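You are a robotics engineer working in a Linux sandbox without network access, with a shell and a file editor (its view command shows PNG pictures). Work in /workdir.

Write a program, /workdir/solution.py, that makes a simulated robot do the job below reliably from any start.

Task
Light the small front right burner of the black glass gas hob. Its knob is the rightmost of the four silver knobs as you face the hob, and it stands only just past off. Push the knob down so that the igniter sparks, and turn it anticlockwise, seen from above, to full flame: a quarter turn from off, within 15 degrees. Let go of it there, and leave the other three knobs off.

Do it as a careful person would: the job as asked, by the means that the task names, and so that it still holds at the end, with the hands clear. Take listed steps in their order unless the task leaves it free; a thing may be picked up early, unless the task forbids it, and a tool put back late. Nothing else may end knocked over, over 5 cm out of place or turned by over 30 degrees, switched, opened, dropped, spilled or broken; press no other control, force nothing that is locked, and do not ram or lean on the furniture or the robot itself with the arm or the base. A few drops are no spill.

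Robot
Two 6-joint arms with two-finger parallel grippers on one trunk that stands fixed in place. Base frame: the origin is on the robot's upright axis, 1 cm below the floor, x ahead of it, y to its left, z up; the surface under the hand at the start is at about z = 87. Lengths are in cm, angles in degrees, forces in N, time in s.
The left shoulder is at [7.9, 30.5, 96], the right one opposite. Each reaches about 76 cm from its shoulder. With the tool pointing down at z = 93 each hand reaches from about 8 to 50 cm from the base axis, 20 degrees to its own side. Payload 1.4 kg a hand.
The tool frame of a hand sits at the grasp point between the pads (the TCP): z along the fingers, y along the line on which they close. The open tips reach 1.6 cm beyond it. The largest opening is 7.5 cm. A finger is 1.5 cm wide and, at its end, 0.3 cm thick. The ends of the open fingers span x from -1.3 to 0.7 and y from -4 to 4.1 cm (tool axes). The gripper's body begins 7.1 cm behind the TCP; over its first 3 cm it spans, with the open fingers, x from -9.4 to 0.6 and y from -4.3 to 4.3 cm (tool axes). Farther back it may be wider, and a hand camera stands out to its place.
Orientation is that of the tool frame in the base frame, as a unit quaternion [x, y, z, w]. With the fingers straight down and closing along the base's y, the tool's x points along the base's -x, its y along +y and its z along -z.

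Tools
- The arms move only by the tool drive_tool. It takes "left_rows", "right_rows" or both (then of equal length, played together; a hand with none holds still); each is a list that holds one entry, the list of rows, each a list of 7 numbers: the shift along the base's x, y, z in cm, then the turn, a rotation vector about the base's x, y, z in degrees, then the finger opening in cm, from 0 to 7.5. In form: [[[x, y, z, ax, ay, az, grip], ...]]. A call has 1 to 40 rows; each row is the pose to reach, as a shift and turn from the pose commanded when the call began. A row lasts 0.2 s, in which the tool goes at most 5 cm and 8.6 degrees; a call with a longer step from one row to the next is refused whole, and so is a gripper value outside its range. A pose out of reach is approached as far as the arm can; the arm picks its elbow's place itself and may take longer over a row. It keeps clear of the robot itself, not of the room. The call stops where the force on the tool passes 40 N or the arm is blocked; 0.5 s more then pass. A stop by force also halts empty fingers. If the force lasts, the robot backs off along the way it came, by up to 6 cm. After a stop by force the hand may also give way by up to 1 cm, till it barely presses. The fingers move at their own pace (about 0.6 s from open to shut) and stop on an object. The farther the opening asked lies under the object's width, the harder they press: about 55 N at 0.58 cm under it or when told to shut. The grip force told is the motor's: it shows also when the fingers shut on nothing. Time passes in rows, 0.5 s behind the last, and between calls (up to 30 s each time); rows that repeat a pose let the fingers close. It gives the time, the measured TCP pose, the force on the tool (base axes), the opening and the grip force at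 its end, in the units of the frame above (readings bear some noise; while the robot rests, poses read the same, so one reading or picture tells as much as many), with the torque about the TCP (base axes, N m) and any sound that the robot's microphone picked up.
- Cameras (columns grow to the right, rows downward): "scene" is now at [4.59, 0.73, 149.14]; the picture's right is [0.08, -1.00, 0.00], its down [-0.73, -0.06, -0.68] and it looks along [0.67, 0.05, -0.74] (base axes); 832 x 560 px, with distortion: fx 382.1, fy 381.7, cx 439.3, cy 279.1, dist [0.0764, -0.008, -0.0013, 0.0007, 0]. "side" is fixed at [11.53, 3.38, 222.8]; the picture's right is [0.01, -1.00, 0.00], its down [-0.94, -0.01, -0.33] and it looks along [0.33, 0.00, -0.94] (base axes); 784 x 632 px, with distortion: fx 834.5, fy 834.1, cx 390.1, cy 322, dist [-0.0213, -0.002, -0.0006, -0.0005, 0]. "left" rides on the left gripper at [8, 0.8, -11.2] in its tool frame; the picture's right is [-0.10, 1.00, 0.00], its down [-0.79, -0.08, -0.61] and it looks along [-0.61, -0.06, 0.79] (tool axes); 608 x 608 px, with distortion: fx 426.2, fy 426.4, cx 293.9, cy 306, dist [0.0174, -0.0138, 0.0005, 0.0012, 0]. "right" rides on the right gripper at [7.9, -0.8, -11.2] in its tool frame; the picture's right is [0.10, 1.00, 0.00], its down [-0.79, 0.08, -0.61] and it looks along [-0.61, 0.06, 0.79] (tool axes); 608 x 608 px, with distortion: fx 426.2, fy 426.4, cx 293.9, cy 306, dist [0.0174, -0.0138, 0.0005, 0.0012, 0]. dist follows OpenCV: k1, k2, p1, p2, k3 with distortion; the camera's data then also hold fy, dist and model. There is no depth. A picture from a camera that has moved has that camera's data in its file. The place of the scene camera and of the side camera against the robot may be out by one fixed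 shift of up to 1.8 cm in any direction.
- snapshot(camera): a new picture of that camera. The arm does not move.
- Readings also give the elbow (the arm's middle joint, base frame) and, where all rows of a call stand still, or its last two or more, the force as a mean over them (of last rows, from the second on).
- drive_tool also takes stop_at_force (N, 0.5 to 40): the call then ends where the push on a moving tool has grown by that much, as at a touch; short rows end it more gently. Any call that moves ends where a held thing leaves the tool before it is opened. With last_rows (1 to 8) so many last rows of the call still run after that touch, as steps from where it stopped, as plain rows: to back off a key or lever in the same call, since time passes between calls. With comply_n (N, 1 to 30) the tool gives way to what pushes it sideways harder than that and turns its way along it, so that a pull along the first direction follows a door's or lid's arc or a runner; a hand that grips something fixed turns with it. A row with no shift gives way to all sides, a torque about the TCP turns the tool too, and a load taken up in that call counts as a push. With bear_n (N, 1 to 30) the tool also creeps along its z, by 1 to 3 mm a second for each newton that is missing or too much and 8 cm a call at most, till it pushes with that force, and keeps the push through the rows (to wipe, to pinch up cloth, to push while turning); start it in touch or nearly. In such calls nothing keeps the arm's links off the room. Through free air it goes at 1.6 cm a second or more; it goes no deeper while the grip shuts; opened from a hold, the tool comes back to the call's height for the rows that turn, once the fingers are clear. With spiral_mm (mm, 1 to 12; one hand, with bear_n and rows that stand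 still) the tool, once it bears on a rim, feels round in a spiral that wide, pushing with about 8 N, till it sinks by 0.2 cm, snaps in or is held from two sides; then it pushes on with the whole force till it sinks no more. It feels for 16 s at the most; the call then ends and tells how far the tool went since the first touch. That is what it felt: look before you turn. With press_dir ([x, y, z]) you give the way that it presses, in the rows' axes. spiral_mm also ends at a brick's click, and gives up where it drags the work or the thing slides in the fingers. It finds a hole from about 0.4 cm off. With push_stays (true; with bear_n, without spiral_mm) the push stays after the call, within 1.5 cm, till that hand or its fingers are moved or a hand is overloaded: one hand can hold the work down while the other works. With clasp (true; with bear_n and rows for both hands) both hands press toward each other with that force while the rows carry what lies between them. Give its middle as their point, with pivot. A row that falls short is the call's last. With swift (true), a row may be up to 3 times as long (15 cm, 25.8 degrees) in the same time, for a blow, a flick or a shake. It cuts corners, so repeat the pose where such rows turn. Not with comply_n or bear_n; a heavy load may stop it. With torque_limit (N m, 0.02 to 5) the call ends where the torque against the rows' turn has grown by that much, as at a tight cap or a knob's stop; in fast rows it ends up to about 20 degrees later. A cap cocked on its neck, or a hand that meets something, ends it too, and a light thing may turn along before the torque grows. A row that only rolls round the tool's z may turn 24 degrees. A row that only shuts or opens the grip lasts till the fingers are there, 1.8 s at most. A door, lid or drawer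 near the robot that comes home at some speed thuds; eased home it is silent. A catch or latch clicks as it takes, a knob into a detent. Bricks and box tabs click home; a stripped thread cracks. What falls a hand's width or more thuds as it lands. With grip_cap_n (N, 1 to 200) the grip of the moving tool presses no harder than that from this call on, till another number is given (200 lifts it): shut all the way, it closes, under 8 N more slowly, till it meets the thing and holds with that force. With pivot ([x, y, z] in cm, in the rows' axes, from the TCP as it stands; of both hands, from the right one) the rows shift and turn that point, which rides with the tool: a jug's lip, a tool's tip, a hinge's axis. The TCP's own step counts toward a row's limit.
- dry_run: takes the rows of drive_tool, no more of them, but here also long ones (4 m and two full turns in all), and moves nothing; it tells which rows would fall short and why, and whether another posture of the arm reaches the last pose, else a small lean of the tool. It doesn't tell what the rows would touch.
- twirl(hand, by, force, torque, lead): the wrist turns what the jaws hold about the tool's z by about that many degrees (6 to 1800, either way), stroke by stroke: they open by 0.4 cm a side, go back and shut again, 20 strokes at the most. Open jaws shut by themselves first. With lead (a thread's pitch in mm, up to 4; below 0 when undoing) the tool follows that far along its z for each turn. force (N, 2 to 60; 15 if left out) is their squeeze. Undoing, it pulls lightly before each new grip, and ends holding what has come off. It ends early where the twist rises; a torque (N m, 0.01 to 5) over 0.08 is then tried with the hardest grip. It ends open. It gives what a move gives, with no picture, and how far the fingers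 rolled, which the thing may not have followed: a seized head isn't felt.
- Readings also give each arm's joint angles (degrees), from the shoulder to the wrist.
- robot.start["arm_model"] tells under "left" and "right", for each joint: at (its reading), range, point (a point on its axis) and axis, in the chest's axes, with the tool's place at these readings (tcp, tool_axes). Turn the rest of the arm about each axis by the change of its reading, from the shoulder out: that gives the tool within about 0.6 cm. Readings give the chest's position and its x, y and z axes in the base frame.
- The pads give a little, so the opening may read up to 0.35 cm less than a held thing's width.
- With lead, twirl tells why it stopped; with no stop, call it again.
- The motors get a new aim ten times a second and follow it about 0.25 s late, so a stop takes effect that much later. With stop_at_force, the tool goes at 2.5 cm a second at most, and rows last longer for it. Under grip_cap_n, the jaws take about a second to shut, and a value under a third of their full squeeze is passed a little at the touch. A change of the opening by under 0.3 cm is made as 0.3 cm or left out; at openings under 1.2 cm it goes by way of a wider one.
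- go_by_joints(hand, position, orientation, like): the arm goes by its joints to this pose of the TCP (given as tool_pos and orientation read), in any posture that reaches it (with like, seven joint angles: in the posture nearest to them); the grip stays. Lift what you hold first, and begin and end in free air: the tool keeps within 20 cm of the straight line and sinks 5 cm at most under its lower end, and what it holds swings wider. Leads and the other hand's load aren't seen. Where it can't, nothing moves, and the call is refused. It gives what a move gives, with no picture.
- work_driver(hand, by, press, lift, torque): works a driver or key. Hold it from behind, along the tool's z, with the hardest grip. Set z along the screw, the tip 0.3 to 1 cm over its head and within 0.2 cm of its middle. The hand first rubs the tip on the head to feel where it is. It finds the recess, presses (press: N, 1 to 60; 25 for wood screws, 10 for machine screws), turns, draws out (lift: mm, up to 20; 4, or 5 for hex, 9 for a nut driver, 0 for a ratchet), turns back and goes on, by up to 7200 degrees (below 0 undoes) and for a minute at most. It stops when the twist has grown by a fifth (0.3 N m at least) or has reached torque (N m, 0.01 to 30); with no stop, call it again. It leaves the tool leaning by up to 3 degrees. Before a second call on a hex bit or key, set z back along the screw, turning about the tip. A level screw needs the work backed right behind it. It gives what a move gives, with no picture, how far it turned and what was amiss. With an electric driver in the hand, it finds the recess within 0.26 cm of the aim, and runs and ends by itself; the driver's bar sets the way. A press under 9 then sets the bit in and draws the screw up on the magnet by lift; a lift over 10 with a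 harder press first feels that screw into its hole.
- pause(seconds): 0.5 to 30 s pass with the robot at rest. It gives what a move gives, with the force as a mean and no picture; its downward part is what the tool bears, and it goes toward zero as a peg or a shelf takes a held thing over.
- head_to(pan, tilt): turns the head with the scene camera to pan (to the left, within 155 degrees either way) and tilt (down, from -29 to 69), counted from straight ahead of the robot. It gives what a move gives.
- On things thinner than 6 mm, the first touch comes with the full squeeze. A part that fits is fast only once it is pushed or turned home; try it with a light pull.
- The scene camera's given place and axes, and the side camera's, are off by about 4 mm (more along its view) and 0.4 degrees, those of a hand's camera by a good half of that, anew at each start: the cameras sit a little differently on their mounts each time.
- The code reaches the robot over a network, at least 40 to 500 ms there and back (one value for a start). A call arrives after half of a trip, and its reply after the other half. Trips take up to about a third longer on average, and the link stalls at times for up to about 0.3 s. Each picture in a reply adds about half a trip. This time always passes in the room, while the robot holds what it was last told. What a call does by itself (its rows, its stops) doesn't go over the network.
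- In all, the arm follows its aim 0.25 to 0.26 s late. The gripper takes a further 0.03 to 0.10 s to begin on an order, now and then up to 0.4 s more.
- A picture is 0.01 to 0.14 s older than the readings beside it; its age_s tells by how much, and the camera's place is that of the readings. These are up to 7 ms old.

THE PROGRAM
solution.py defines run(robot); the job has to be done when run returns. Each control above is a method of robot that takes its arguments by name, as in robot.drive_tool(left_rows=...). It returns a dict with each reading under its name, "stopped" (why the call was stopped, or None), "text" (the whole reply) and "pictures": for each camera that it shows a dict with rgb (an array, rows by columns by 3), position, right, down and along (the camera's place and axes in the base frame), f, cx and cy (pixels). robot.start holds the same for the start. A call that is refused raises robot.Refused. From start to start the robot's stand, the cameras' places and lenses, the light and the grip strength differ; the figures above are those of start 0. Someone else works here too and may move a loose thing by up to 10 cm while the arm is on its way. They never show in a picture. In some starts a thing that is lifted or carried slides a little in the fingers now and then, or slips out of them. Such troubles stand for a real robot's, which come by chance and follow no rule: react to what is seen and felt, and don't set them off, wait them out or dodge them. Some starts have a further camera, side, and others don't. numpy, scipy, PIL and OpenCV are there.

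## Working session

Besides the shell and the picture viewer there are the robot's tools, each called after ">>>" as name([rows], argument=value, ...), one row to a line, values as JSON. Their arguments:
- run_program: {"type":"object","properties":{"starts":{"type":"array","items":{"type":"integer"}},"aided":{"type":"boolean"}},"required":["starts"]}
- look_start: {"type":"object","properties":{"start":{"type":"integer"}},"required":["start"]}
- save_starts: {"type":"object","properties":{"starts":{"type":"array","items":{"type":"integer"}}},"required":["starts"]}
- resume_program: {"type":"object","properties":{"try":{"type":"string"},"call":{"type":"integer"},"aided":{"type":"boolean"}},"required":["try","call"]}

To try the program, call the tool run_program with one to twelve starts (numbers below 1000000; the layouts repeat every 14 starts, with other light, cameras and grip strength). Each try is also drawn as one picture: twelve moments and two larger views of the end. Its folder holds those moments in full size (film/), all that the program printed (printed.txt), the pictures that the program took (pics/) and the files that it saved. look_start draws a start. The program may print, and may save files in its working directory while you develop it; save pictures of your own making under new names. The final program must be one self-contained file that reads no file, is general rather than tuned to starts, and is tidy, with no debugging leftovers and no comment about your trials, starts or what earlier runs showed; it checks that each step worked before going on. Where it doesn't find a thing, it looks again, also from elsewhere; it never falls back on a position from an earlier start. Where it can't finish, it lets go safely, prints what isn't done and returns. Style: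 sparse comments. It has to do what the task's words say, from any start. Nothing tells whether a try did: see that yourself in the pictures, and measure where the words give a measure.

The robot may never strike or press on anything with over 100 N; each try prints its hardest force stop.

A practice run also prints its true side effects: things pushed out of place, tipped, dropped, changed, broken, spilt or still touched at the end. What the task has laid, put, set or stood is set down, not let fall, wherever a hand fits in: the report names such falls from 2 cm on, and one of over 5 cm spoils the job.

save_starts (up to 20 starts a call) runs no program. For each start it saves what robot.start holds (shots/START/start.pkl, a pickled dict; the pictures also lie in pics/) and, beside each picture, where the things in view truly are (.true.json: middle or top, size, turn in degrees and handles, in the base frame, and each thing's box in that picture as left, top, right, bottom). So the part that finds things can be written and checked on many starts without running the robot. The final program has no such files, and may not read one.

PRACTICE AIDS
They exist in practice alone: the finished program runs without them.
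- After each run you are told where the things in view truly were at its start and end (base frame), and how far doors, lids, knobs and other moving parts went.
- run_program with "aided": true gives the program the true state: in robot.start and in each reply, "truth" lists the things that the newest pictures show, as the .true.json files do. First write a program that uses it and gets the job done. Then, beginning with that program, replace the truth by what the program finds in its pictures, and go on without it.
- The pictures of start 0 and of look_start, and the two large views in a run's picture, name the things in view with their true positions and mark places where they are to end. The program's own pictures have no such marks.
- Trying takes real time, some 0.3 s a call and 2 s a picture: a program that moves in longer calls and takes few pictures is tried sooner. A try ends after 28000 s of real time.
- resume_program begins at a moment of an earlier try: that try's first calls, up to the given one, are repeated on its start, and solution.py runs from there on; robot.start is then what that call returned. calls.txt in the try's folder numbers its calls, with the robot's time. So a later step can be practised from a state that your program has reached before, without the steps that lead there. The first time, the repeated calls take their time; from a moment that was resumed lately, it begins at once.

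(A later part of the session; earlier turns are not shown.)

```bash
cd /workdir; cat > lst.py <<'E'
import pickle,json, numpy as np, os
S=sorted(map(int,os.listdir('shots')),key=lambda s:(s%14,s))
for s in S:
    d=pickle.load(open(f'shots/{s}/start.pkl','rb'))
    k={}
    for c in d['pictures']:
        for x in json.load(open(f'shots/{s}/pics/000_{c}.true.json'))['things']: k[x['name']]=x
    a=k['small burner knob']; b=k['wok burner knob']
    v=np.array(b['centre'])-a['centre']; c=a['centre']
    print(s%14,s, d['left_tool_pos'], d['right_tool_pos'], d['head pan, tilt'], 'side' in d['pictures'], d['pictures']['scene']['f'], a['centre'],a['now'], round(np.degrees(np.arctan2(-v[0],v[1])),1), round(np.linalg.norm(v),2),'rR %.1f rL %.1f'%(np.hypot(c[0]-6,c[1]+30)-2,np.hypot(c[0]-6,c[1]-30)-2))
E
python3 lst.py; python3 -c "
import cv2,numpy as np
ims=[cv2.imread(f'shots/{s}/pics/000_scene.png') for s in (7,8,10,6)]
cv2.imwrite('m.png',np.vstack([np.hstack(ims[:2]),np.hstack(ims[2:])]))"
```

```text
0 0 [29.24, 37.78, 88.47] [30.55, -30.24, 88.45] [4.5, 47.5] True 382.1 [69.7, 4.6, 94.9] 12.0 1.6 18.31 rR 70.5 rL 66.6
0 14 [29.55, 37.77, 88.67] [30.47, -30.11, 88.42] [-15.6, 28.2] True 346.6 [69.7, 4.6, 94.9] 12.0 1.6 18.31 rR 70.5 rL 66.6
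1 1 [30.89, 29.94, 88.63] [30.52, -30.06, 88.46] [6.2, 40.1] True 343.5 [72.4, 6.6, 94.8] 12.0 4.4 18.25 rR 73.8 rL 68.4
1 15 [31.01, 29.9, 88.62] [30.47, -29.95, 88.39] [29.2, 41.6] True 310.7 [72.4, 6.6, 94.8] 12.0 4.4 18.25 rR 73.8 rL 68.4
1 29 [30.94, 29.7, 88.63] [30.53, -30.25, 88.44] [15.4, 46.9] True 367.3 [72.4, 6.6, 94.8] 12.0 4.4 18.25 rR 73.8 rL 68.4
1 43 [30.92, 29.98, 88.6] [30.53, -29.99, 88.44] [-10.2, 25.6] True 400.2 [72.4, 6.6, 94.8] 12.0 4.4 18.25 rR 73.8 rL 68.4
2 2 [30.01, 24.61, 88.46] [30.57, -30.03, 88.44] [-13.2, 47.1] True 397.0 [71.0, -0.5, 94.5] 12.0 6.6 18.32 rR 69.4 rL 69.8
2 16 [39.77, 30.2, 88.52] [30.59, -30.25, 88.44] [17.7, 52.7] True 302.1 [71.0, -0.5, 94.5] 12.0 6.6 18.32 rR 69.4 rL 69.8
3 3 [30.72, 29.81, 88.48] [30.64, -30.3, 88.43] [-6.7, 46.9] True 396.9 [74.8, -2.0, 94.9] 12.0 6.9 18.33 rR 72.3 rL 73.9
3 17 [30.69, 30.07, 88.55] [30.62, -29.76, 88.42] [-5.2, 22.6] True 393.1 [74.8, -2.0, 94.9] 12.0 6.9 18.33 rR 72.3 rL 73.9
3 31 [30.71, 30.0, 88.56] [30.65, -30.03, 88.47] [6.7, 28.4] True 304.2 [74.8, -2.0, 94.9] 12.0 6.9 18.33 rR 72.3 rL 73.9
3 45 [30.73, 30.02, 88.48] [30.64, -29.74, 88.45] [-2.7, 36.0] True 370.3 [74.8, -2.0, 94.9] 12.0 6.9 18.33 rR 72.3 rL 73.9
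4 4 [39.77, 29.95, 88.61] [39.78, -30.08, 88.46] [7.7, 29.5] True 368.3 [70.6, 4.9, 93.3] 12.0 1.3 18.3 rR 71.4 rL 67.3
4 18 [39.8, 29.91, 88.63] [39.77, -30.07, 88.48] [-11.6, 31.2] True 331.4 [70.6, 4.9, 93.3] 12.0 1.3 18.3 rR 71.4 rL 67.3
5 5 [39.69, 29.72, 88.67] [39.95, -30.02, 88.56] [2.9, 44.8] True 311.1 [71.9, 5.7, 93.4] 12.0 2.8 18.32 rR 72.9 rL 68.2
5 19 [39.69, 29.89, 88.61] [39.9, -30.04, 88.48] [5.5, 50.0] True 320.5 [71.9, 5.7, 93.4] 12.0 2.8 18.32 rR 72.9 rL 68.2
6 6 [39.95, 29.85, 88.47] [39.77, -30.17, 88.45] [16.6, 44.0] True 369.9 [72.6, -1.3, 93.7] 12.0 -6.0 18.3 rR 70.5 rL 71.6
6 20 [39.91, 30.07, 88.48] [39.78, -29.97, 88.46] [9.7, 31.6] True 317.2 [72.6, -1.3, 93.7] 12.0 -6.0 18.3 rR 70.5 rL 71.6
7 7 [30.62, 29.76, 103.25] [23.66, -46.3, 103.47] [-24.3, 34.1] True 319.4 [69.8, -1.3, 94.7] 12.0 -1.9 18.31 rR 68.0 rL 69.1
7 21 [30.62, 29.94, 103.27] [23.67, -46.31, 103.46] [-13.5, 41.4] True 347.5 [69.8, -1.3, 94.7] 12.0 -1.9 18.31 rR 68.0 rL 69.1
7 35 [30.59, 29.96, 103.29] [23.66, -46.31, 103.48] [2.0, 38.3] True 360.8 [69.8, -1.3, 94.7] 12.0 -1.9 18.31 rR 68.0 rL 69.1
7 49 [30.62, 29.98, 103.29] [23.69, -46.31, 103.48] [-20.2, 34.2] True 414.7 [69.8, -1.3, 94.7] 12.0 -1.9 18.31 rR 68.0 rL 69.1
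8 8 [39.81, 29.8, 89.62] [39.79, -30.29, 88.55] [3.5, 23.6] True 325.9 [71.0, -4.0, 93.8] 12.0 -4.4 18.35 rR 68.0 rL 71.4
8 22 [39.69, 30.04, 89.86] [39.75, -30.26, 88.48] [15.8, 49.1] True 321.5 [71.0, -4.0, 93.8] 12.0 -4.4 18.35 rR 68.0 rL 71.4
9 9 [39.63, 29.96, 88.63] [39.89, -30.03, 88.58] [4.2, 32.1] True 310.0 [68.8, -0.2, 94.1] 12.0 0.6 18.3 rR 67.5 rL 67.7
9 23 [39.67, 30.1, 88.71] [39.81, -30.33, 88.58] [12.9, 29.1] True 318.2 [68.8, -0.2, 94.1] 12.0 0.6 18.3 rR 67.5 rL 67.7
10 10 [39.78, 30.34, 88.56] [39.73, -30.02, 88.44] [0.0, 40.1] True 306.2 [71.1, -5.1, 92.9] 12.0 -3.1 18.23 rR 67.7 rL 72.0
10 24 [39.8, 29.7, 88.55] [39.74, -30.02, 88.4] [-21.6, 47.9] True 375.9 [71.1, -5.1, 92.9] 12.0 -3.1 18.23 rR 67.7 rL 72.0
11 11 [39.68, 29.98, 88.57] [39.79, -30.11, 88.46] [6.7, 50.3] True 408.4 [71.2, -5.1, 93.3] 12.0 -4.1 18.25 rR 67.8 rL 72.0
11 25 [39.68, 30.0, 88.53] [39.79, -29.91, 88.43] [-11.9, 43.3] True 431.8 [71.2, -5.1, 93.3] 12.0 -4.1 18.25 rR 67.8 rL 72.0
12 12 [39.72, 29.98, 88.56] [39.87, -29.94, 88.43] [5.6, 49.1] True 389.6 [70.5, -0.3, 93.1] 12.0 -0.0 18.2 rR 69.0 rL 69.3
12 26 [39.73, 29.98, 88.56] [39.87, -29.97, 88.45] [13.4, 35.2] True 362.9 [70.5, -0.3, 93.1] 12.0 -0.0 18.2 rR 69.0 rL 69.3
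13 13 [39.62, 29.96, 88.69] [39.76, -29.81, 88.43] [4.2, 35.5] True 387.0 [70.7, 1.4, 93.2] 12.0 1.3 18.2 rR 69.9 rL 68.7
13 27 [39.54, 29.98, 88.63] [39.81, -30.08, 88.48] [19.9, 25.7] True 373.7 [70.7, 1.4, 93.2] 12.0 1.3 18.2 rR 69.9 rL 68.7
```

View /workdir/m.png

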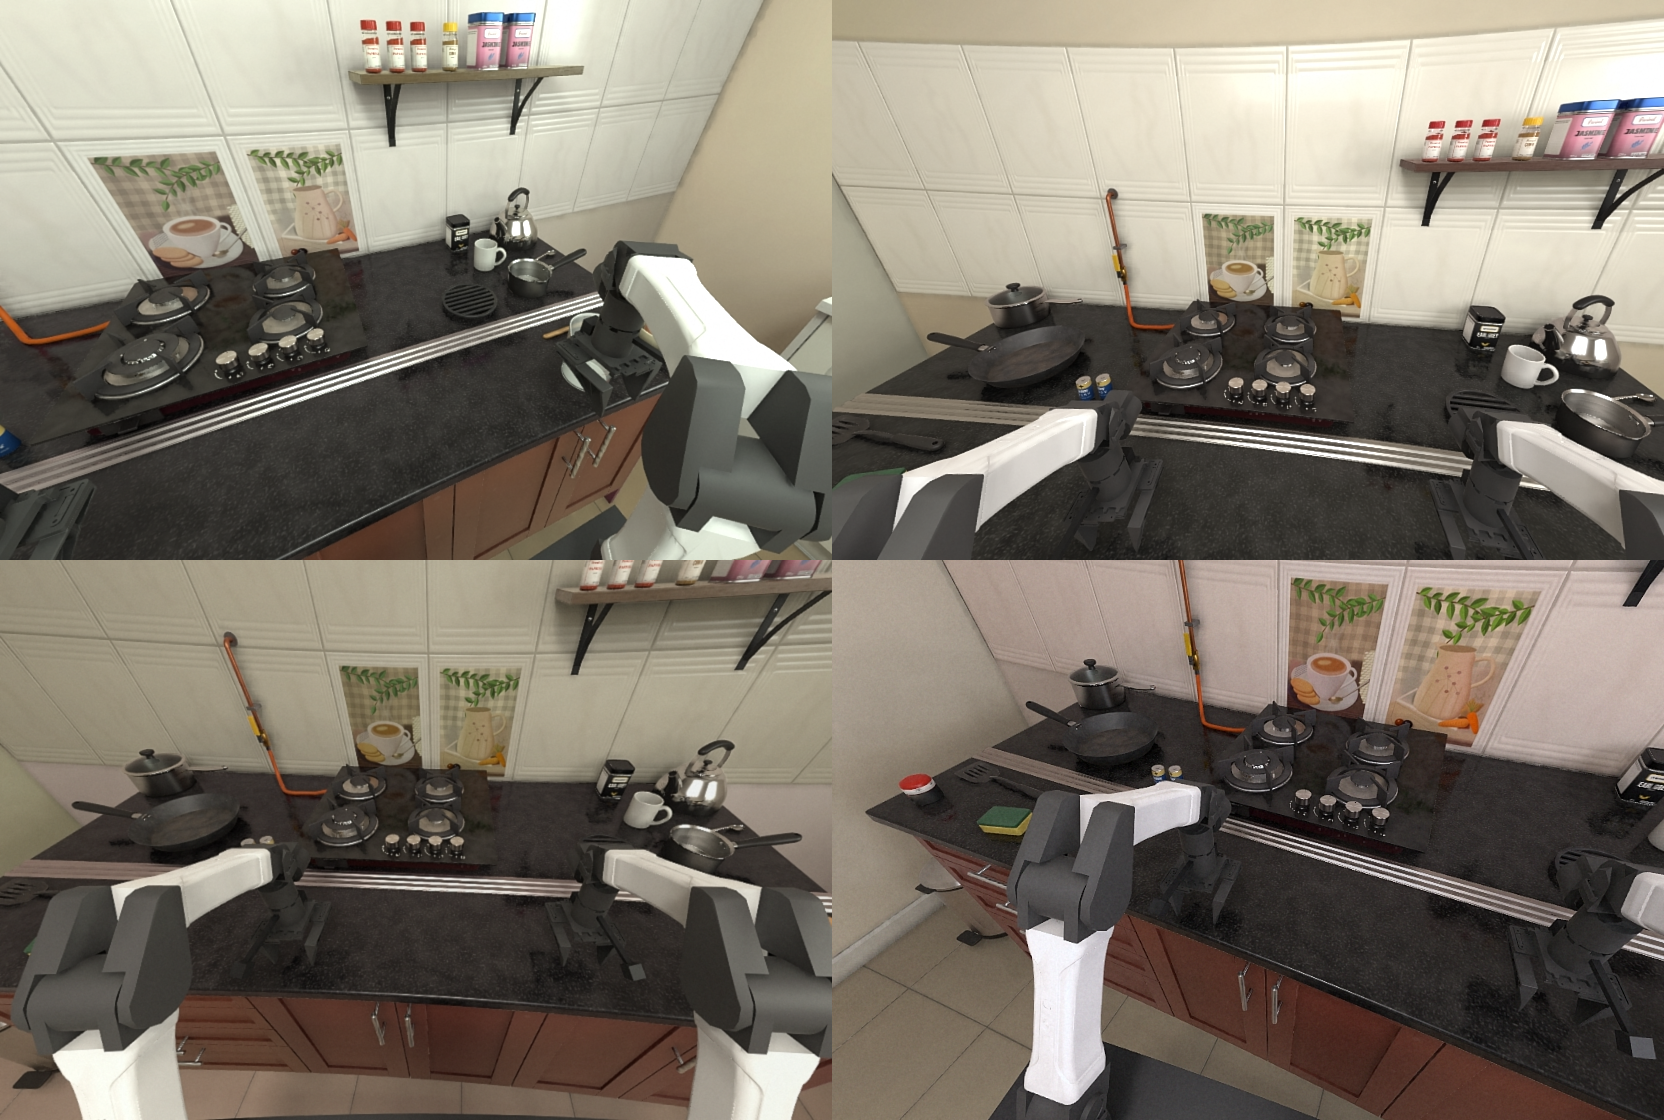

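```bash
cd /workdir; cat > kin.py <<'E'
import numpy as np, pickle
from scipy.spatial.transform import Rotation as Rot
from scipy.optimize import least_squares
class Arm:
    def __init__(s,start,hand):
        m=start['arm_model'][hand]; s.m={k:np.array(v) for k,v in m.items()}
        s.c=np.array(start['chest position']); s.idx=[0,1,3,4,5,6]
    def fk(s,q,pts=False):
        m=s.m; R=np.eye(3); t=np.zeros(3); P=[];A=[]
        for i,a in zip(s.idx,q):
            P.append(R@m['point'][i]+t+s.c);A.append(R@m['axis'][i])
            r=Rot.from_rotvec(m['axis'][i]*np.radians(a-m['at'][i])).as_matrix()
            t=t+R@(m['point'][i]-r@m['point'][i]); R=R@r
        out=R@m['tcp']+t+s.c, R@m['tool_axes'].T
        return out+(np.array(P),np.array(A)) if pts else out
    def ik(s,p,R,q0):
        lo,hi=s.m['range'][s.idx].T
        def f(q):
            a,b=s.fk(q); return np.r_[a-p,20*Rot.from_matrix(b@R.T).as_rotvec()]
        r=least_squares(f,np.clip(q0,lo+.1,hi-.1),bounds=(lo,hi),max_nfev=40)
        return r.x,np.linalg.norm(r.fun)
def ori(az,pitch,roll=0):
    return Rot.from_euler('ZYZ',[az,90+pitch,roll],degrees=True).as_matrix()
if __name__=='__main__':
    d=pickle.load(open('shots/0/start.pkl','rb')); a=Arm(d,'right')
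    print(ori(0,90).round(2))
    for r in (66.5,68,69.5,71,72,73):
      for z in (94,):
        out=[]
        for pitch in (0,5,10,15,20,25,30):
            q=np.array([0,60,50,0,90,0.]);best=None
            for az in range(0,70,2):
                q,e=a.ik(np.array([8+r,-30,z]),ori(az,pitch),q)
                if e>.02: break
                best=az
            out.append((pitch,best))
        print(r,z,out)
E
python3 kin.py
```

```text
[[-1.  0.  0.]
 [ 0.  1.  0.]
 [-0.  0. -1.]]
66.5 94 [(0, 56), (5, 54), (10, 50), (15, 46), (20, 40), (25, 34), (30, 26)]
68 94 [(0, 50), (5, 48), (10, 44), (15, 40), (20, 34), (25, 26), (30, 10)]
69.5 94 [(0, 44), (5, 42), (10, 38), (15, 34), (20, 26), (25, 14), (30, None)]
71 94 [(0, 38), (5, 36), (10, 32), (15, 26), (20, 14), (25, None), (30, None)]
72 94 [(0, 34), (5, 30), (10, 26), (15, 18), (20, None), (25, None), (30, None)]
73 94 [(0, 28), (5, 24), (10, 18), (15, 2), (20, None), (25, None), (30, None)]
```

```bash
cd /workdir; cat > obs.py <<'E'
from kin import *
from scipy.optimize import minimize
d=pickle.load(open('shots/0/start.pkl','rb'))
def mount(hand):
    p=d['pictures'][hand]; R=Rot.from_quat(d[hand+'_orientation']).as_matrix()
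    return R.T@(p['position']-d[hand+'_tool_pos']), R.T@np.array([p['right'],p['down'],p['along']]).T
for hand in ('left','right'):
  a=Arm(d,hand); cp,cR=mount(hand)
  for K in (np.array([69.7,4.6,96.1]),np.array([74.8,-2,96.1])):
    for j7 in (-110,110):
        def info(q):
            p,R=a.fk(np.r_[q,j7]); c=p+R@cp; v=(R@cR).T@(K-c)
            return p,R,c,426*v[:2]/v[2]+[294,306],np.linalg.norm(v),np.degrees(np.arcsin((c-K)[2]/np.linalg.norm(v)))
        def cost(q):
            p,R,c,uv,D,el=info(q)
            return -100*np.sin(np.radians(el))/D+((uv-[294,150])**2).sum()/100**2+max(0,K[2]+7-p[2])**2
        r=minimize(cost,[25,60,25,20,90],bounds=[(-60,60),(0,110),(12,170),(-80,80),(10,170)])
        p,R,c,uv,D,el=info(r.x)
        print(hand,j7,r.x.round(0),'tcp',(p-K).round(1),'cam',(c-K).round(1),uv.round(),round(D,1),round(el),(Rot.from_matrix(R).as_euler('ZYZ',degrees=True)-[0,90,0]).round())
E
python3 obs.py; python3 -c "
import cv2
im=cv2.imread('shots/0/pics/000_side.png'); b=cv2.imread('shots/0/pics/000_scene.png')
import numpy as np
cv2.imwrite('m.png',np.hstack([cv2.resize(im[360:580,540:720],None,fx=4,fy=4,interpolation=cv2.INTER_CUBIC),cv2.resize(b[275:495,590:770],None,fx=4,fy=4,interpolation=cv2.INTER_CUBIC)])*1.6)"
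```

```text
left -110 [30. 62. 14. 67. 97.] tcp [-6.  -0.4  6.9] cam [-7.1  6.9 18.6] [267. 148.] 21.1 62 [-18.  52. 119.]
left 110 [13. 62. 14. 65. 82.] tcp [-3.5  4.5  6.9] cam [-10.9  -0.2  17.6] [325. 144.] 20.7 58 [ -26.   50. -119.]
left -110 [32. 66. 14. 51. 96.] tcp [-7.7  1.4  6.9] cam [-10.3  10.2  17.3] [266. 148.] 22.6 50 [-24.  40. 115.]
left 110 [18. 66. 14. 49. 84.] tcp [-5.6  5.1  6.9] cam [-15.3   1.3  16.1] [323. 143.] 22.2 46 [ -26.   39. -115.]
right -110 [36. 64. 14. 58. 97.] tcp [-6.7 -1.1  6.9] cam [-8.  -9.2 18. ] [323. 149.] 21.7 56 [  26.   45. -117.]
right 110 [21. 61. 21. 52. 84.] tcp [-3.7 -5.1  6.9] cam [-12.9  -1.6  16.5] [253. 139.] 21.0 52 [ 29.  43. 115.]
right -110 [29. 65. 14. 54. 96.] tcp [-7.2 -0.7  6.9] cam [-9.9 -8.9 17.6] [322. 149.] 22.1 53 [  20.   42. -116.]
right 110 [15. 65. 14. 52. 83.] tcp [-5.2 -4.6  6.9] cam [-14.3  -0.5  16.3] [263. 144.] 21.7 49 [ 24.  41. 116.][ WARN:0@0.085] global loadsave.cpp:1063 imwrite_ Unsupported depth image for selected encoder is fallbacked to CV_8U.
```

View /workdir/m.png

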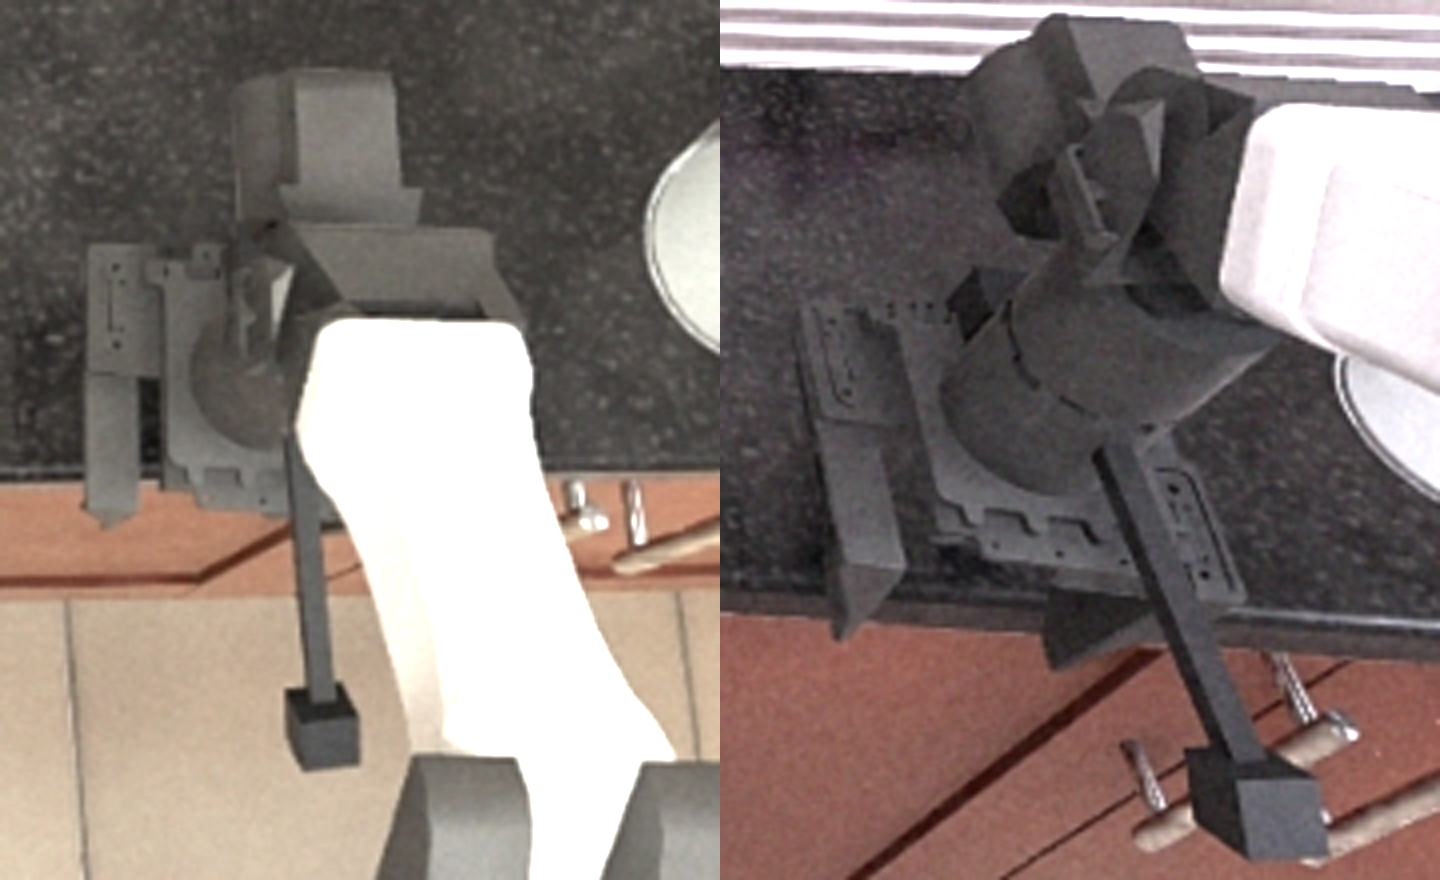

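```bash
cd /workdir; sed '/^if __name__/,$d' kin.py > exp_lib.py; cat >> exp_lib.py <<'E'
def eul(R): return (Rot.from_matrix(R).as_euler('ZYZ',degrees=True)-[0,90,0]).round(1)
class Hand:
    def __init__(s,robot,name):
        s.robot=robot; s.n=name; s.r=robot.start; s.p,s.R=s.read(); s.g=7.5; s.arm=Arm(robot.start,name) if 'arm_model' in robot.start else None
    def read(s): return np.array(s.r[s.n+'_tool_pos']),Rot.from_quat(s.r[s.n+'_orientation']).as_matrix()
    def q(s): return np.delete(s.r[s.n+'_joint angles'],2)
    def show(s,tag=''):
        p,R=s.read(); r=s.r
        print(tag,s.n,'t',r['clock'],'cmd',s.p.round(2),eul(s.R),'read',p,eul(R),'F',r[s.n+'_ft_force'],'T',r[s.n+'_torque'],'g',r[s.n+'_grip_width'],r[s.n+'_grasp_force'],'q',s.q(),r['stopped'],{k:v for k,v in r.items() if 'sound' in k or 'heard' in k})
    def path(s,poses,g=None,**kw):
        if g is not None: s.g=g
        for i in range(0,len(poses),40):
            c=poses[i:i+40]
            rows=[[*map(float,p-s.p),*map(float,Rot.from_matrix(R@s.R.T).as_rotvec(degrees=True)),s.g] for p,R in c]
            s.r=s.robot.drive_tool(**{s.n+'_rows':[rows]},**kw)
            s.p,s.R=c[-1]
            if s.r['stopped']: print(s.r['text']); s.p,s.R=s.read(); break
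        s.show(); return s.r
    def move(s,p=None,R=None,g=None,v=3,w=7,hold=0,**kw):
        p=s.p if p is None else np.array(p,float); R=s.R if R is None else R
        rv=Rot.from_matrix(R@s.R.T).as_rotvec()
        n=int(max(1,np.ceil(np.linalg.norm(p-s.p)/v),np.ceil(np.degrees(np.linalg.norm(rv))/w)))
        return s.path([(s.p+(p-s.p)*t,Rot.from_rotvec(rv*t).as_matrix()@s.R) for t in np.r_[np.arange(1,n+1)/n,[1]*hold]],g,**kw)
def truth(r,name):
    t=r.get('truth') or []
    if isinstance(t,dict): t=t['things']
    for x in t:
        if x['name']==name: return x
E
cat > e1.py <<'E'
def run(robot):
    K=np.array(truth(robot.start,'small burner knob')['centre'])+[0,0,1.2]
    L,R=Hand(robot,'left'),Hand(robot,'right')
    r=R.move(R.p+[0,0,16]); print(r['text']); print(list(r), list(r['pictures']))
    L.move(L.p+[0,0,16])
    r=robot.head_to(pan=5,tilt=40); print(r['text'],list(r['pictures']))
    L.move(K+[-22,10,12],ori(-26,45,0))
    L.move(K+[-16,8,12],ori(-26,45,-115))
    L.move(K+[-5,4.5,7],ori(-26,47,-115))
    r=robot.snapshot(camera='left'); print(list(r),r['text'])
    robot.snapshot(camera='scene')
    L.move(K+[-16,8,12],ori(-26,45,-115))
    L.move(K+[-22,10,12],ori(-26,45,0))
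    L.move(K+[-16,4,12],ori(-20,45,115))
    L.move(K+[-7,0,7],ori(-18,50,115))
    robot.snapshot(camera='left')
    L.move(K+[-12,14,7],ori(-35,35,115))
    robot.snapshot(camera='left')
    R.move(K+[-18,-9,10],ori(28,20,0))
    R.move(K+[-8,-4,4],ori(28,20,0))
    for c in ('left','right','scene'): robot.snapshot(camera=c)
    R.move(K+[-1,-.5,3],ori(28,20,0))
    for c in ('left','right','scene','side'): robot.snapshot(camera=c)
    R.move(K+[-5,-2.6,1],ori(28,20,0),g=5.5)
    for c in ('left','right','scene','side'): robot.snapshot(camera=c)
    L.move(K+[-20,8,2],ori(-60,25,110))
    for c in ('left','scene'): robot.snapshot(camera=c)
E
cat exp_lib.py e1.py > solution.py
```

```text
(no output)
```

>>> run_program(starts=[0], aided=true)

```text
start 0: the program ran to its end; ended at 35 s after 33 calls; force stops 0; side effects: none; picture: runs/003_start0/film.png
truly, at the start (base frame, cm): small burner knob middle [69.7, 4.6, 94.9], turned to 12.0 degrees (shut 0.0, open 180.0); measuring jug middle [42.0, -55.9, 94.2], turned -88.0 degrees; left middle cupboard door middle [34.4, 34.2, 49.7], turned to 0.0 degrees (shut 0.0, open 108.0); left right cupboard door middle [36.3, -35.1, 49.7], turned to 0.0 degrees (shut 0.0, open 108.0); battery drawer middle [69.2, 40.3, 88.6], slid to 0.0 (shut 0.0, open 8.2); wok burner knob top middle [69.2, 22.9, 93.6], slid to -0.0 (shut 0.0, open 0.3); wok burner knob middle [69.2, 22.9, 94.9], turned to 0.0 degrees (shut 0.0, open 180.0)
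truly, at the end (base frame, cm): small burner knob middle [69.7, 4.6, 94.9], turned to 12.0 degrees (shut 0.0, open 180.0); small burner knob top middle [69.7, 4.6, 93.6], slid to -0.0 (shut 0.0, open 0.3); back right burner knob middle [69.6, 10.7, 94.9], turned to 0.0 degrees (shut 0.0, open 180.0); back right burner knob top middle [69.6, 10.7, 93.6], slid to -0.0 (shut 0.0, open 0.3); back left burner knob middle [69.4, 16.8, 94.9], turned to 0.0 degrees (shut 0.0, open 180.0); back left burner knob top middle [69.4, 16.8, 93.6], slid to -0.0 (shut 0.0, open 0.3); wok burner knob middle [69.2, 22.9, 94.9], turned to 0.0 degrees (shut 0.0, open 180.0); wok burner knob top middle [69.2, 22.9, 93.6], slid to -0.0 (shut 0.0, open 0.3); small burner crown middle [82.1, 11.7, 94.6], turned -88.0 degrees; pan support middle [82.1, 11.7, 95.4], turned -90.0 degrees; small burner cap middle [82.1, 11.7, 95.4], turned -88.0 degrees; battery drawer middle [69.2, 40.3, 88.6], slid to 0.0 (shut 0.0, open 8.2); wok burner cap middle [77.8, 39.3, 96.4], turned -88.0 degrees; ring-shaped outer burner cap middle [77.8, 39.3, 95.9], turned -88.0 degrees; wok burner crown middle [77.8, 39.3, 95.4], turned -88.0 degrees; large pan support middle [77.8, 39.3, 95.6], turned -89.0 degrees
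truly, parts that move: small burner knob turns from 0 (shut) to 180 (open) degrees: 12 at the start, 12 to 12 on the way, 12 at the end; left middle cupboard door turns from 0 (shut) to 108 (open) degrees: 0 at the start, 0 to 0 on the way, 0 at the end; left right cupboard door turns from 0 (shut) to 108 (open) degrees: 0 at the start, 0 to 0 on the way, 0 at the end; battery drawer slides from 0 (shut) to 82 (open) mm: 0 at the start, 0 to 0 on the way, 0 at the end; wok burner knob top slides from 0 (shut) to 3 (open) mm: -0 at the start, -0 to -0 on the way, -0 at the end; wok burner knob turns from 0 (shut) to 180 (open) degrees: 0 at the start, 0 to 0 on the way, 0 at the end; back left burner knob turns from 0 (shut) to 180 (open) degrees: 0 at the start, 0 to 0 on the way, 0 at the end; back right burner knob turns from 0 (shut) to 180 (open) degrees: 0 at the start, 0 to 0 on the way, 0 at the end
4 83.1 43.8 85.2 -4.5] None {}
 left t 11.4 cmd [ 53.7  12.6 108.1] [ -26.   45. -115.] read [ 53.65  12.72 107.32] [ -25.9   45.  -114.7] F [-0.3, 0.5, -1.1] T [0.1, -0.03, -0.01] g 7.52 0.0 q [ 12.   13.5  87.   35.5  80.2 104.8] None {}
 left t 13.0 cmd [ 64.7   9.1 103.1] [ -26.   47. -115.] read [ 64.72   9.3  102.67] [ -26.2   46.3 -114.9] F [-11.3, 3.3, -4.2] T [-0.01, -0.13, -0.03] g 7.52 0.1 q [ 13.2  43.9  51.1  42.   81.  105.4] None {}
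['stopped', 'text', 'taken', 'truth', 'pictures'] taken
 left t 14.8 cmd [ 53.7  12.6 108.1] [ -26.   45. -115.] read [ 53.96  12.46 106.66] [ -25.5   45.9 -114.9] F [4.8, -1.6, 0.9] T [0.02, -0.02, 0.06] g 7.52 0.1 q [ 12.4  14.7  86.4  35.6  80.8 105.4] None {}
 left t 18.8 cmd [ 47.7  14.6 108.1] [-26.  45.  -0.] read [ 47.89  14.54 106.96] [-26.   45.2  -0.4] F [3.5, -0.3, 1.5] T [-0.08, 0.05, 0.0] g 7.52 0.0 q [18.8  9.1 83.1 43.3 85.  -4.7] None {}
 left t 22.6 cmd [ 53.7   8.6 108.1] [-20.  45. 115.] read [ 53.65   8.59 107.62] [-20.6  44.7 114.2] F [-4.1, 2.5, -1.2] T [-0.11, 0.02, 0.0] g 7.52 0.1 q [  31.2   16.2   83.2   35.8   97.5 -106.6] None {}
 left t 24.0 cmd [ 62.7   4.6 103.1] [-18.  50. 115.] read [ 62.4    4.51 102.68] [-18.6  49.5 114.9] F [-11.7, 6.9, -4.2] T [-0.04, -0.06, -0.05] g 7.52 0.2 q [  30.2   46.2   45.    48.9   97.5 -106. ] None {}
 left t 25.3 cmd [ 57.7  18.6 103.1] [-35.  35. 115.] read [ 60.01  11.91 101.79] [-27.2  42.3 113.4] F [6.9, -2.3, 1.1] T [0.01, 0.04, 0.05] g 7.52 0.2 q [  21.1   23.8   87.8   20.9   85.5 -117.5] None {}
 right t 28.4 cmd [ 51.7  -4.4 106.1] [28. 20.  0.] read [ 51.69  -4.45 105.36] [27.8 19.5  0.3] F [-2.8, -3.3, 0.1] T [-0.02, 0.08, 0.05] g 7.52 0.1 q [ 29.8   9.5 104.6  -4.6  92.    1. ] None {}
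 right t 30.0 cmd [ 61.7   0.6 100.1] [28. 20.  0.] read [61.25  0.6  99.56] [28.1 19.4  0.2] F [-6.7, -4.2, -0.6] T [0.03, 0.11, 0.02] g 7.52 0.0 q [29.2 35.7 81.2 -7.4 91.1  0.5] None {}
 right t 31.6 cmd [68.7  4.1 99.1] [28. 20.  0.] read [68.58  4.44 98.56] [28.  19.4  0. ] F [-9.7, -5.4, -1.8] T [0.07, -0.03, -0.03] g 7.52 0.0 q [29.  61.  38.4 10.  91.   0.5] None {}
 right t 33.1 cmd [64.7  2.  97.1] [28. 20.  0.] read [64.76  2.31 94.88] [28.  20.9  0. ] F [9.5, 5.5, 0.2] T [-0.1, 0.12, 0.01] g 5.52 0.0 q [29.  48.2 69.4 -6.7 91.   0.4] None {}
 left t 34.4 cmd [49.7 12.6 98.1] [-60.  25. 110.] read [ 58.63  10.92 100.63] [-31.3  41.7 111. ] F [5.1, -1.9, 0.4] T [0.08, 0.06, 0.03] g 7.52 0.0 q [  21.8   21.8   93.5   16.8   82.9 -117.3] None {}
```

```bash
cd /workdir; head -c 5000 runs/003_start0/printed.txt; ls runs/003_start0 runs/003_start0/pics; cat runs/003_start0/calls.txt | cut -c1-200
```

```text
 right t 1.8 cmd [ 30.55 -30.24 104.45] [-90.   89.7 -90. ] read [ 30.22 -30.24 103.37] [-71.6  89.6 -71.6] F [-4.3, -0.1, -4.0] T [-0.02, -0.05, 0.05] g 7.52 0.0 q [-0.3  4.1 88.1 87.7 90.3 -0.3] None {}
clock: 1.8
left_tool_pos: [29.25, 37.77, 88.47]
left_orientation: [0.0, 1.0, 0.004, 0.002]
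left_ft_force: [0.5, 0.1, 1.3]
left_torque: [0.03, -0.02, -0.03]
left_grip_width: 7.52
left_grasp_force: 0.0
left_joint angles: [-15.4, 7.2, 0.0, 119.1, 53.4, 90.4, -15.5]
left_elbow: [11.08, 31.4, 122.21]
right_tool_pos: [30.22, -30.24, 103.37]
right_orientation: [0.0, 1.0, -0.003, 0.001]
right_ft_force: [-4.3, -0.1, -4.0]
right_torque: [-0.02, -0.05, 0.05]
right_grip_width: 7.52
right_grasp_force: 0.0
right_joint angles: [-0.3, 4.1, 0.0, 88.1, 87.7, 90.3, -0.3]
right_elbow: [9.91, -30.01, 122.27]
right hand out of reach, approached as far as the arm can: row 6 (row 6: joint 4 at its end (1 is at the shoulder); short by 1.2 cm and 0.0 degrees)
right joints allow a turn about the tool's z of: [110.0, -110.0]
chest position: [0.02, 0.02, 96.0]
chest axes: [[1.0, 0.0, 0.0], [0.0, 1.0, 0.0], [0.0, 0.0, 1.0]]
head pan, tilt: [4.5, 47.5]
['stopped', 'text', 'clock', 'left_tool_pos', 'left_orientation', 'left_ft_force', 'left_torque', 'left_grip_width', 'left_grasp_force', 'left_joint angles', 'left_elbow', 'right_tool_pos', 'right_orientation', 'right_ft_force', 'right_torque', 'right_grip_width', 'right_grasp_force', 'right_joint angles', 'right_elbow', 'right hand out of reach, approached as far as the arm can', "right joints allow a turn about the tool's z of", 'chest position', 'chest axes', 'head pan, tilt', 'truth', 'pictures'] []
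 left t 3.6 cmd [ 29.24  37.78 104.47] [63.4 89.5 63.4] read [ 29.07  37.66 103.53] [45.  89.2 45. ] F [-4.1, -1.6, -3.4] T [0.0, -0.03, 0.07] g 7.52 0.0 q [-15.4   3.4  88.4  87.5  90.4 -15.3] None {}
clock: 4.8
left_tool_pos: [29.07, 37.66, 103.52]
left_orientation: [0.0, 1.0, 0.005, 0.005]
left_ft_force: [-3.4, -1.3, -1.4]
left_torque: [0.01, -0.06, 0.04]
left_grip_width: 7.52
left_grasp_force: 0.1
left_joint angles: [-15.4, 3.4, 0.0, 88.4, 87.5, 90.4, -15.3]
left_elbow: [9.41, 30.89, 122.4]
right_tool_pos: [30.23, -30.26, 103.37]
right_orientation: [0.0, 1.0, -0.003, 0.001]
right_ft_force: [-3.4, 0.1, -2.0]
right_torque: [0.0, -0.01, 0.01]
right_grip_width: 7.52
right_grasp_force: 0.1
right_joint angles: [-0.4, 4.1, 0.0, 88.1, 87.7, 90.3, -0.3]
right_elbow: [9.91, -30.01, 122.27]
chest position: [0.02, 0.02, 96.0]
chest axes: [[1.0, 0.0, 0.0], [0.0, 1.0, 0.0], [0.0, 0.0, 1.0]]
head pan, tilt: [5.1, 40.0] []
 left t 7.4 cmd [ 47.7  14.6 108.1] [-26.  45.  -0.] read [ 47.55  14.67 107.38] [-25.5  45.   -0.1] F [-1.8, 1.7, -0.3] T [-0.01, 0.11, 0.0] g 7.52 0.1 q [18.9  8.4 83.1 43.8 85.2 -4.5] None {}
 left t 11.4 cmd [ 53.7  12.6 108.1] [ -26.   45. -115.] read [ 53.65  12.72 107.32] [ -25.9   45.  -114.7] F [-0.3, 0.5, -1.1] T [0.1, -0.03, -0.01] g 7.52 0.0 q [ 12.   13.5  87.   35.5  80.2 104.8] None {}
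 left t 13.0 cmd [ 64.7   9.1 103.1] [ -26.   47. -115.] read [ 64.72   9.3  102.67] [ -26.2   46.3 -114.9] F [-11.3, 3.3, -4.2] T [-0.01, -0.13, -0.03] g 7.52 0.1 q [ 13.2  43.9  51.1  42.   81.  105.4] None {}
['stopped', 'text', 'taken', 'truth', 'pictures'] taken
 left t 14.8 cmd [ 53.7  12.6 108.1] [ -26.   45. -115.] read [ 53.96  12.46 106.66] [ -25.5   45.9 -114.9] F [4.8, -1.6, 0.9] T [0.02, -0.02, 0.06] g 7.52 0.1 q [ 12.4  14.7  86.4  35.6  80.8 105.4] None {}
 left t 18.8 cmd [ 47.7  14.6 108.1] [-26.  45.  -0.] read [ 47.89  14.54 106.96] [-26.   45.2  -0.4] F [3.5, -0.3, 1.5] T [-0.08, 0.05, 0.0] g 7.52 0.0 q [18.8  9.1 83.1 43.3 85.  -4.7] None {}
 left t 22.6 cmd [ 53.7   8.6 108.1] [-20.  45. 115.] read [ 53.65   8.59 107.62] [-20.6  44.7 114.2] F [-4.1, 2.5, -1.2] T [-0.11, 0.02, 0.0] g 7.52 0.1 q [  31.2   16.2   83.2   35.8   97.5 -106.6] None {}
 left t 24.0 cmd [ 62.7   4.6 103.1] [-18.  50. 115.] read [ 62.4    4.51 102.68] [-18.6  49.5 114.9] F [-11.7, 6.9, -4.2] T [-0.04, -0.06, -0.05] g 7.52 0.2 q [  30.2   46.2   45.    48.9   97.5 -106. ] None {}
 left t 25.3 cmd [ 57.7  18.6 103.1] [-35.  35. 115.] read [ 60.01  11.91 101.79] [-27.2  42.3 113.4] F [6.9, -2.3, 1.1] T [0.01, 0.04, 0.05] g 7.52 0.2 q [  21.1   23.8   87.8   20.9   85.5 -117.5] None {}
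 right t 28.4 cmd [ 51.7  -4.4 106.1] [28. 20.  0.] read [ 51.69  -4.45 105.36] [27.8 19.5  0.3] F [-2.8, -3.3, 0.1] T [-0.02, 0.08, 0.05] g 7.52 0.1 q [ 29.8   9.5 104.6  -4.6  92.    1. ] None {}
 right t 30.0 cmd [ 61.7   0.6 100.1] [28. 20.  0.] read [61.25  0.6  99.56] [28.1 19.4  0.2] F [-6.7, -4.2, -0.6] T [0.03, 0.11, 0.02] g 7.52 0.0 q [29.2 35.7 81.2 -7.4 91.1  0.5] None {}
 right t 31.6 cmd [68.7  4.1 99.1] [28. 20.  0.] read [68.58  4.44 98.56] [28.  19.4  0. ] F [-9.7, -5.4, -1.8] T [0.07, -0.03, -0.03] g 7.52 0.0 q [29.  61.  38.4 10.  91.   0.5] None {}
 right t 33.1 cmd [64.7  2.  97.1] [28. 20.  0.] read [64.76  2.31 94.88] [28.  20.9  0. ] F [9.5, 5.5, 0.2] T [-0.1, 0.12, 0.01] g 5.52 0.0 q [29. runs/003_start0:
calls.txt
film
film.png
pics
printed.txt
solution.py

runs/003_start0/pics:
000_left.json
000_left.png
000_right.json
000_right.png
000_scene.json
000_scene.png
000_side.json
000_side.png
009_left.json
009_left.png
010_scene.json
010_scene.png
017_left.json
017_left.png
019_left.json
019_left.png
023_left.json
023_left.png
024_right.json
024_right.png
025_scene.json
025_scene.png
027_left.json
027_left.png
028_right.json
028_right.png
029_scene.json
029_scene.png
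030_side.json
030_side.png
032_left.json
032_left.png
033_right.json
033_right.png
034_scene.json
034_scene.png
035_side.json
035_side.png
037_left.json
037_left.png
038_scene.json
038_scene.png
1 1.8 s drive_tool
2 3.6 s drive_tool
3 4.8 s head_to
4 7.4 s drive_tool
5 11.4 s drive_tool
6 13.0 s drive_tool
7 13.0 s snapshot
8 13.2 s snapshot
9 14.8 s drive_tool
10 18.8 s drive_tool
11 22.6 s drive_tool
12 24.0 s drive_tool
13 24.1 s snapshot
14 25.3 s drive_tool
15 25.4 s snapshot
16 28.4 s drive_tool
17 30.0 s drive_tool
18 30.1 s snapshot
19 30.2 s snapshot
20 30.3 s snapshot
21 31.6 s drive_tool
22 31.7 s snapshot
23 31.8 s snapshot
24 31.9 s snapshot
25 32.1 s snapshot
26 33.1 s drive_tool
27 33.2 s snapshot
28 33.3 s snapshot
29 33.4 s snapshot
30 33.5 s snapshot
31 34.4 s drive_tool
32 34.5 s snapshot
33 34.6 s snapshot
```

View /workdir/runs/003_start0/film.png

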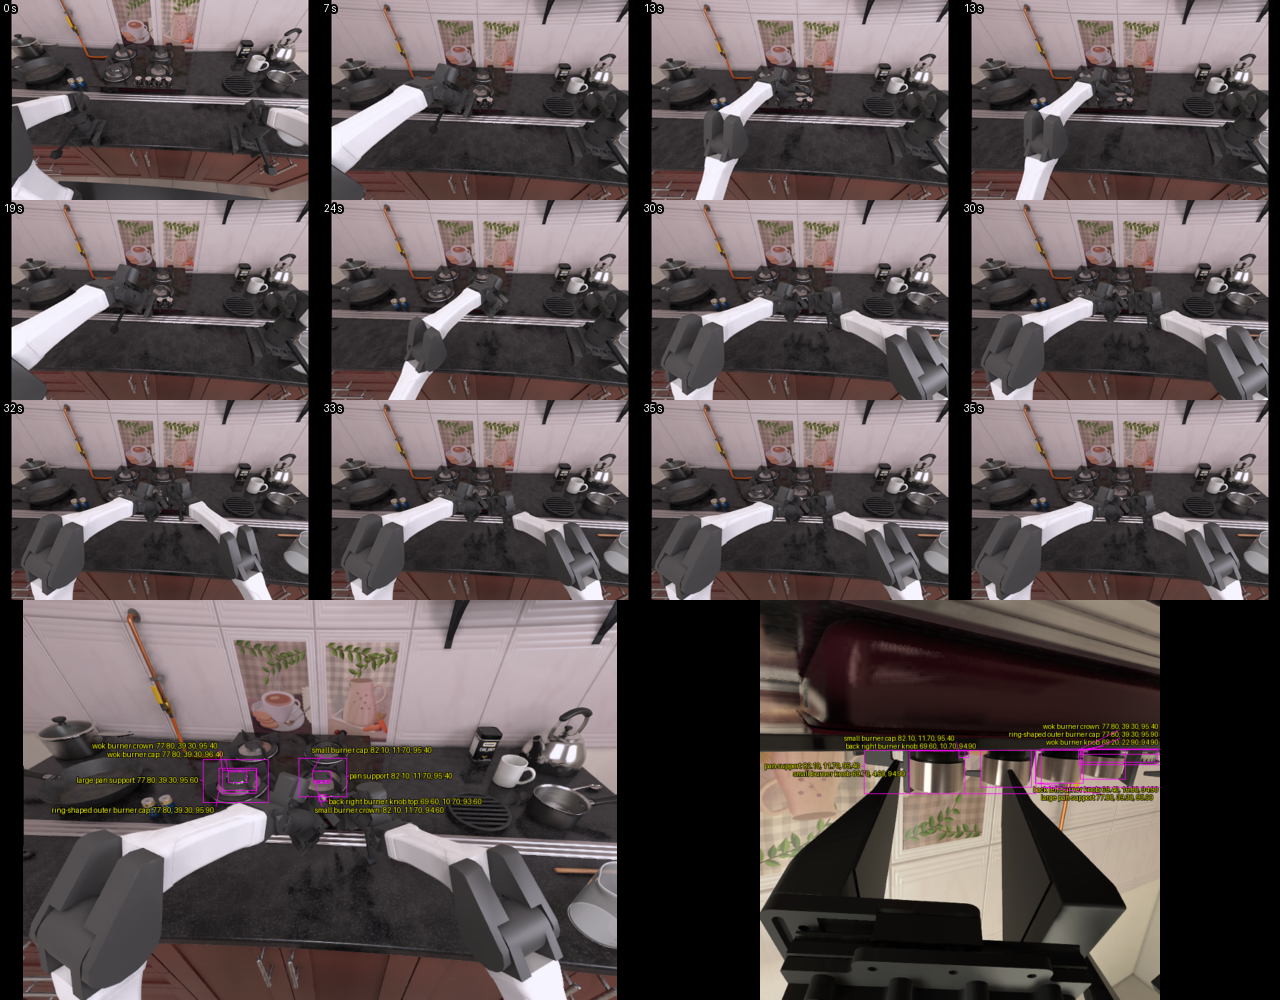

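```bash
cd /workdir; cat > mont.py <<'E'
import sys,cv2,numpy as np,glob
d=sys.argv[1]; cols=int(sys.argv[2]); ims=[]
for n in sys.argv[3:]:
    for f in sorted(glob.glob(f'{d}/pics/{n}*.png')):
        im=cv2.imread(f); cv2.putText(im,f.split('/')[-1],(5,20),0,.6,(0,255,255),1); ims.append(im)
h=max(i.shape[0] for i in ims); w=max(i.shape[1] for i in ims)
ims=[np.pad(i,((0,h-i.shape[0]),(0,w-i.shape[1]),(0,0))) for i in ims]
while len(ims)%cols: ims.append(ims[0]*0)
m=np.vstack([np.hstack(ims[i:i+cols]) for i in range(0,len(ims),cols)])
s=min(1,1830/m.shape[1])
cv2.imwrite('m.png',cv2.resize(m,None,fx=s,fy=s,interpolation=cv2.INTER_AREA))
E
python3 mont.py runs/003_start0 3 009 017 019 024 028 032
```

```text
(no output)
```

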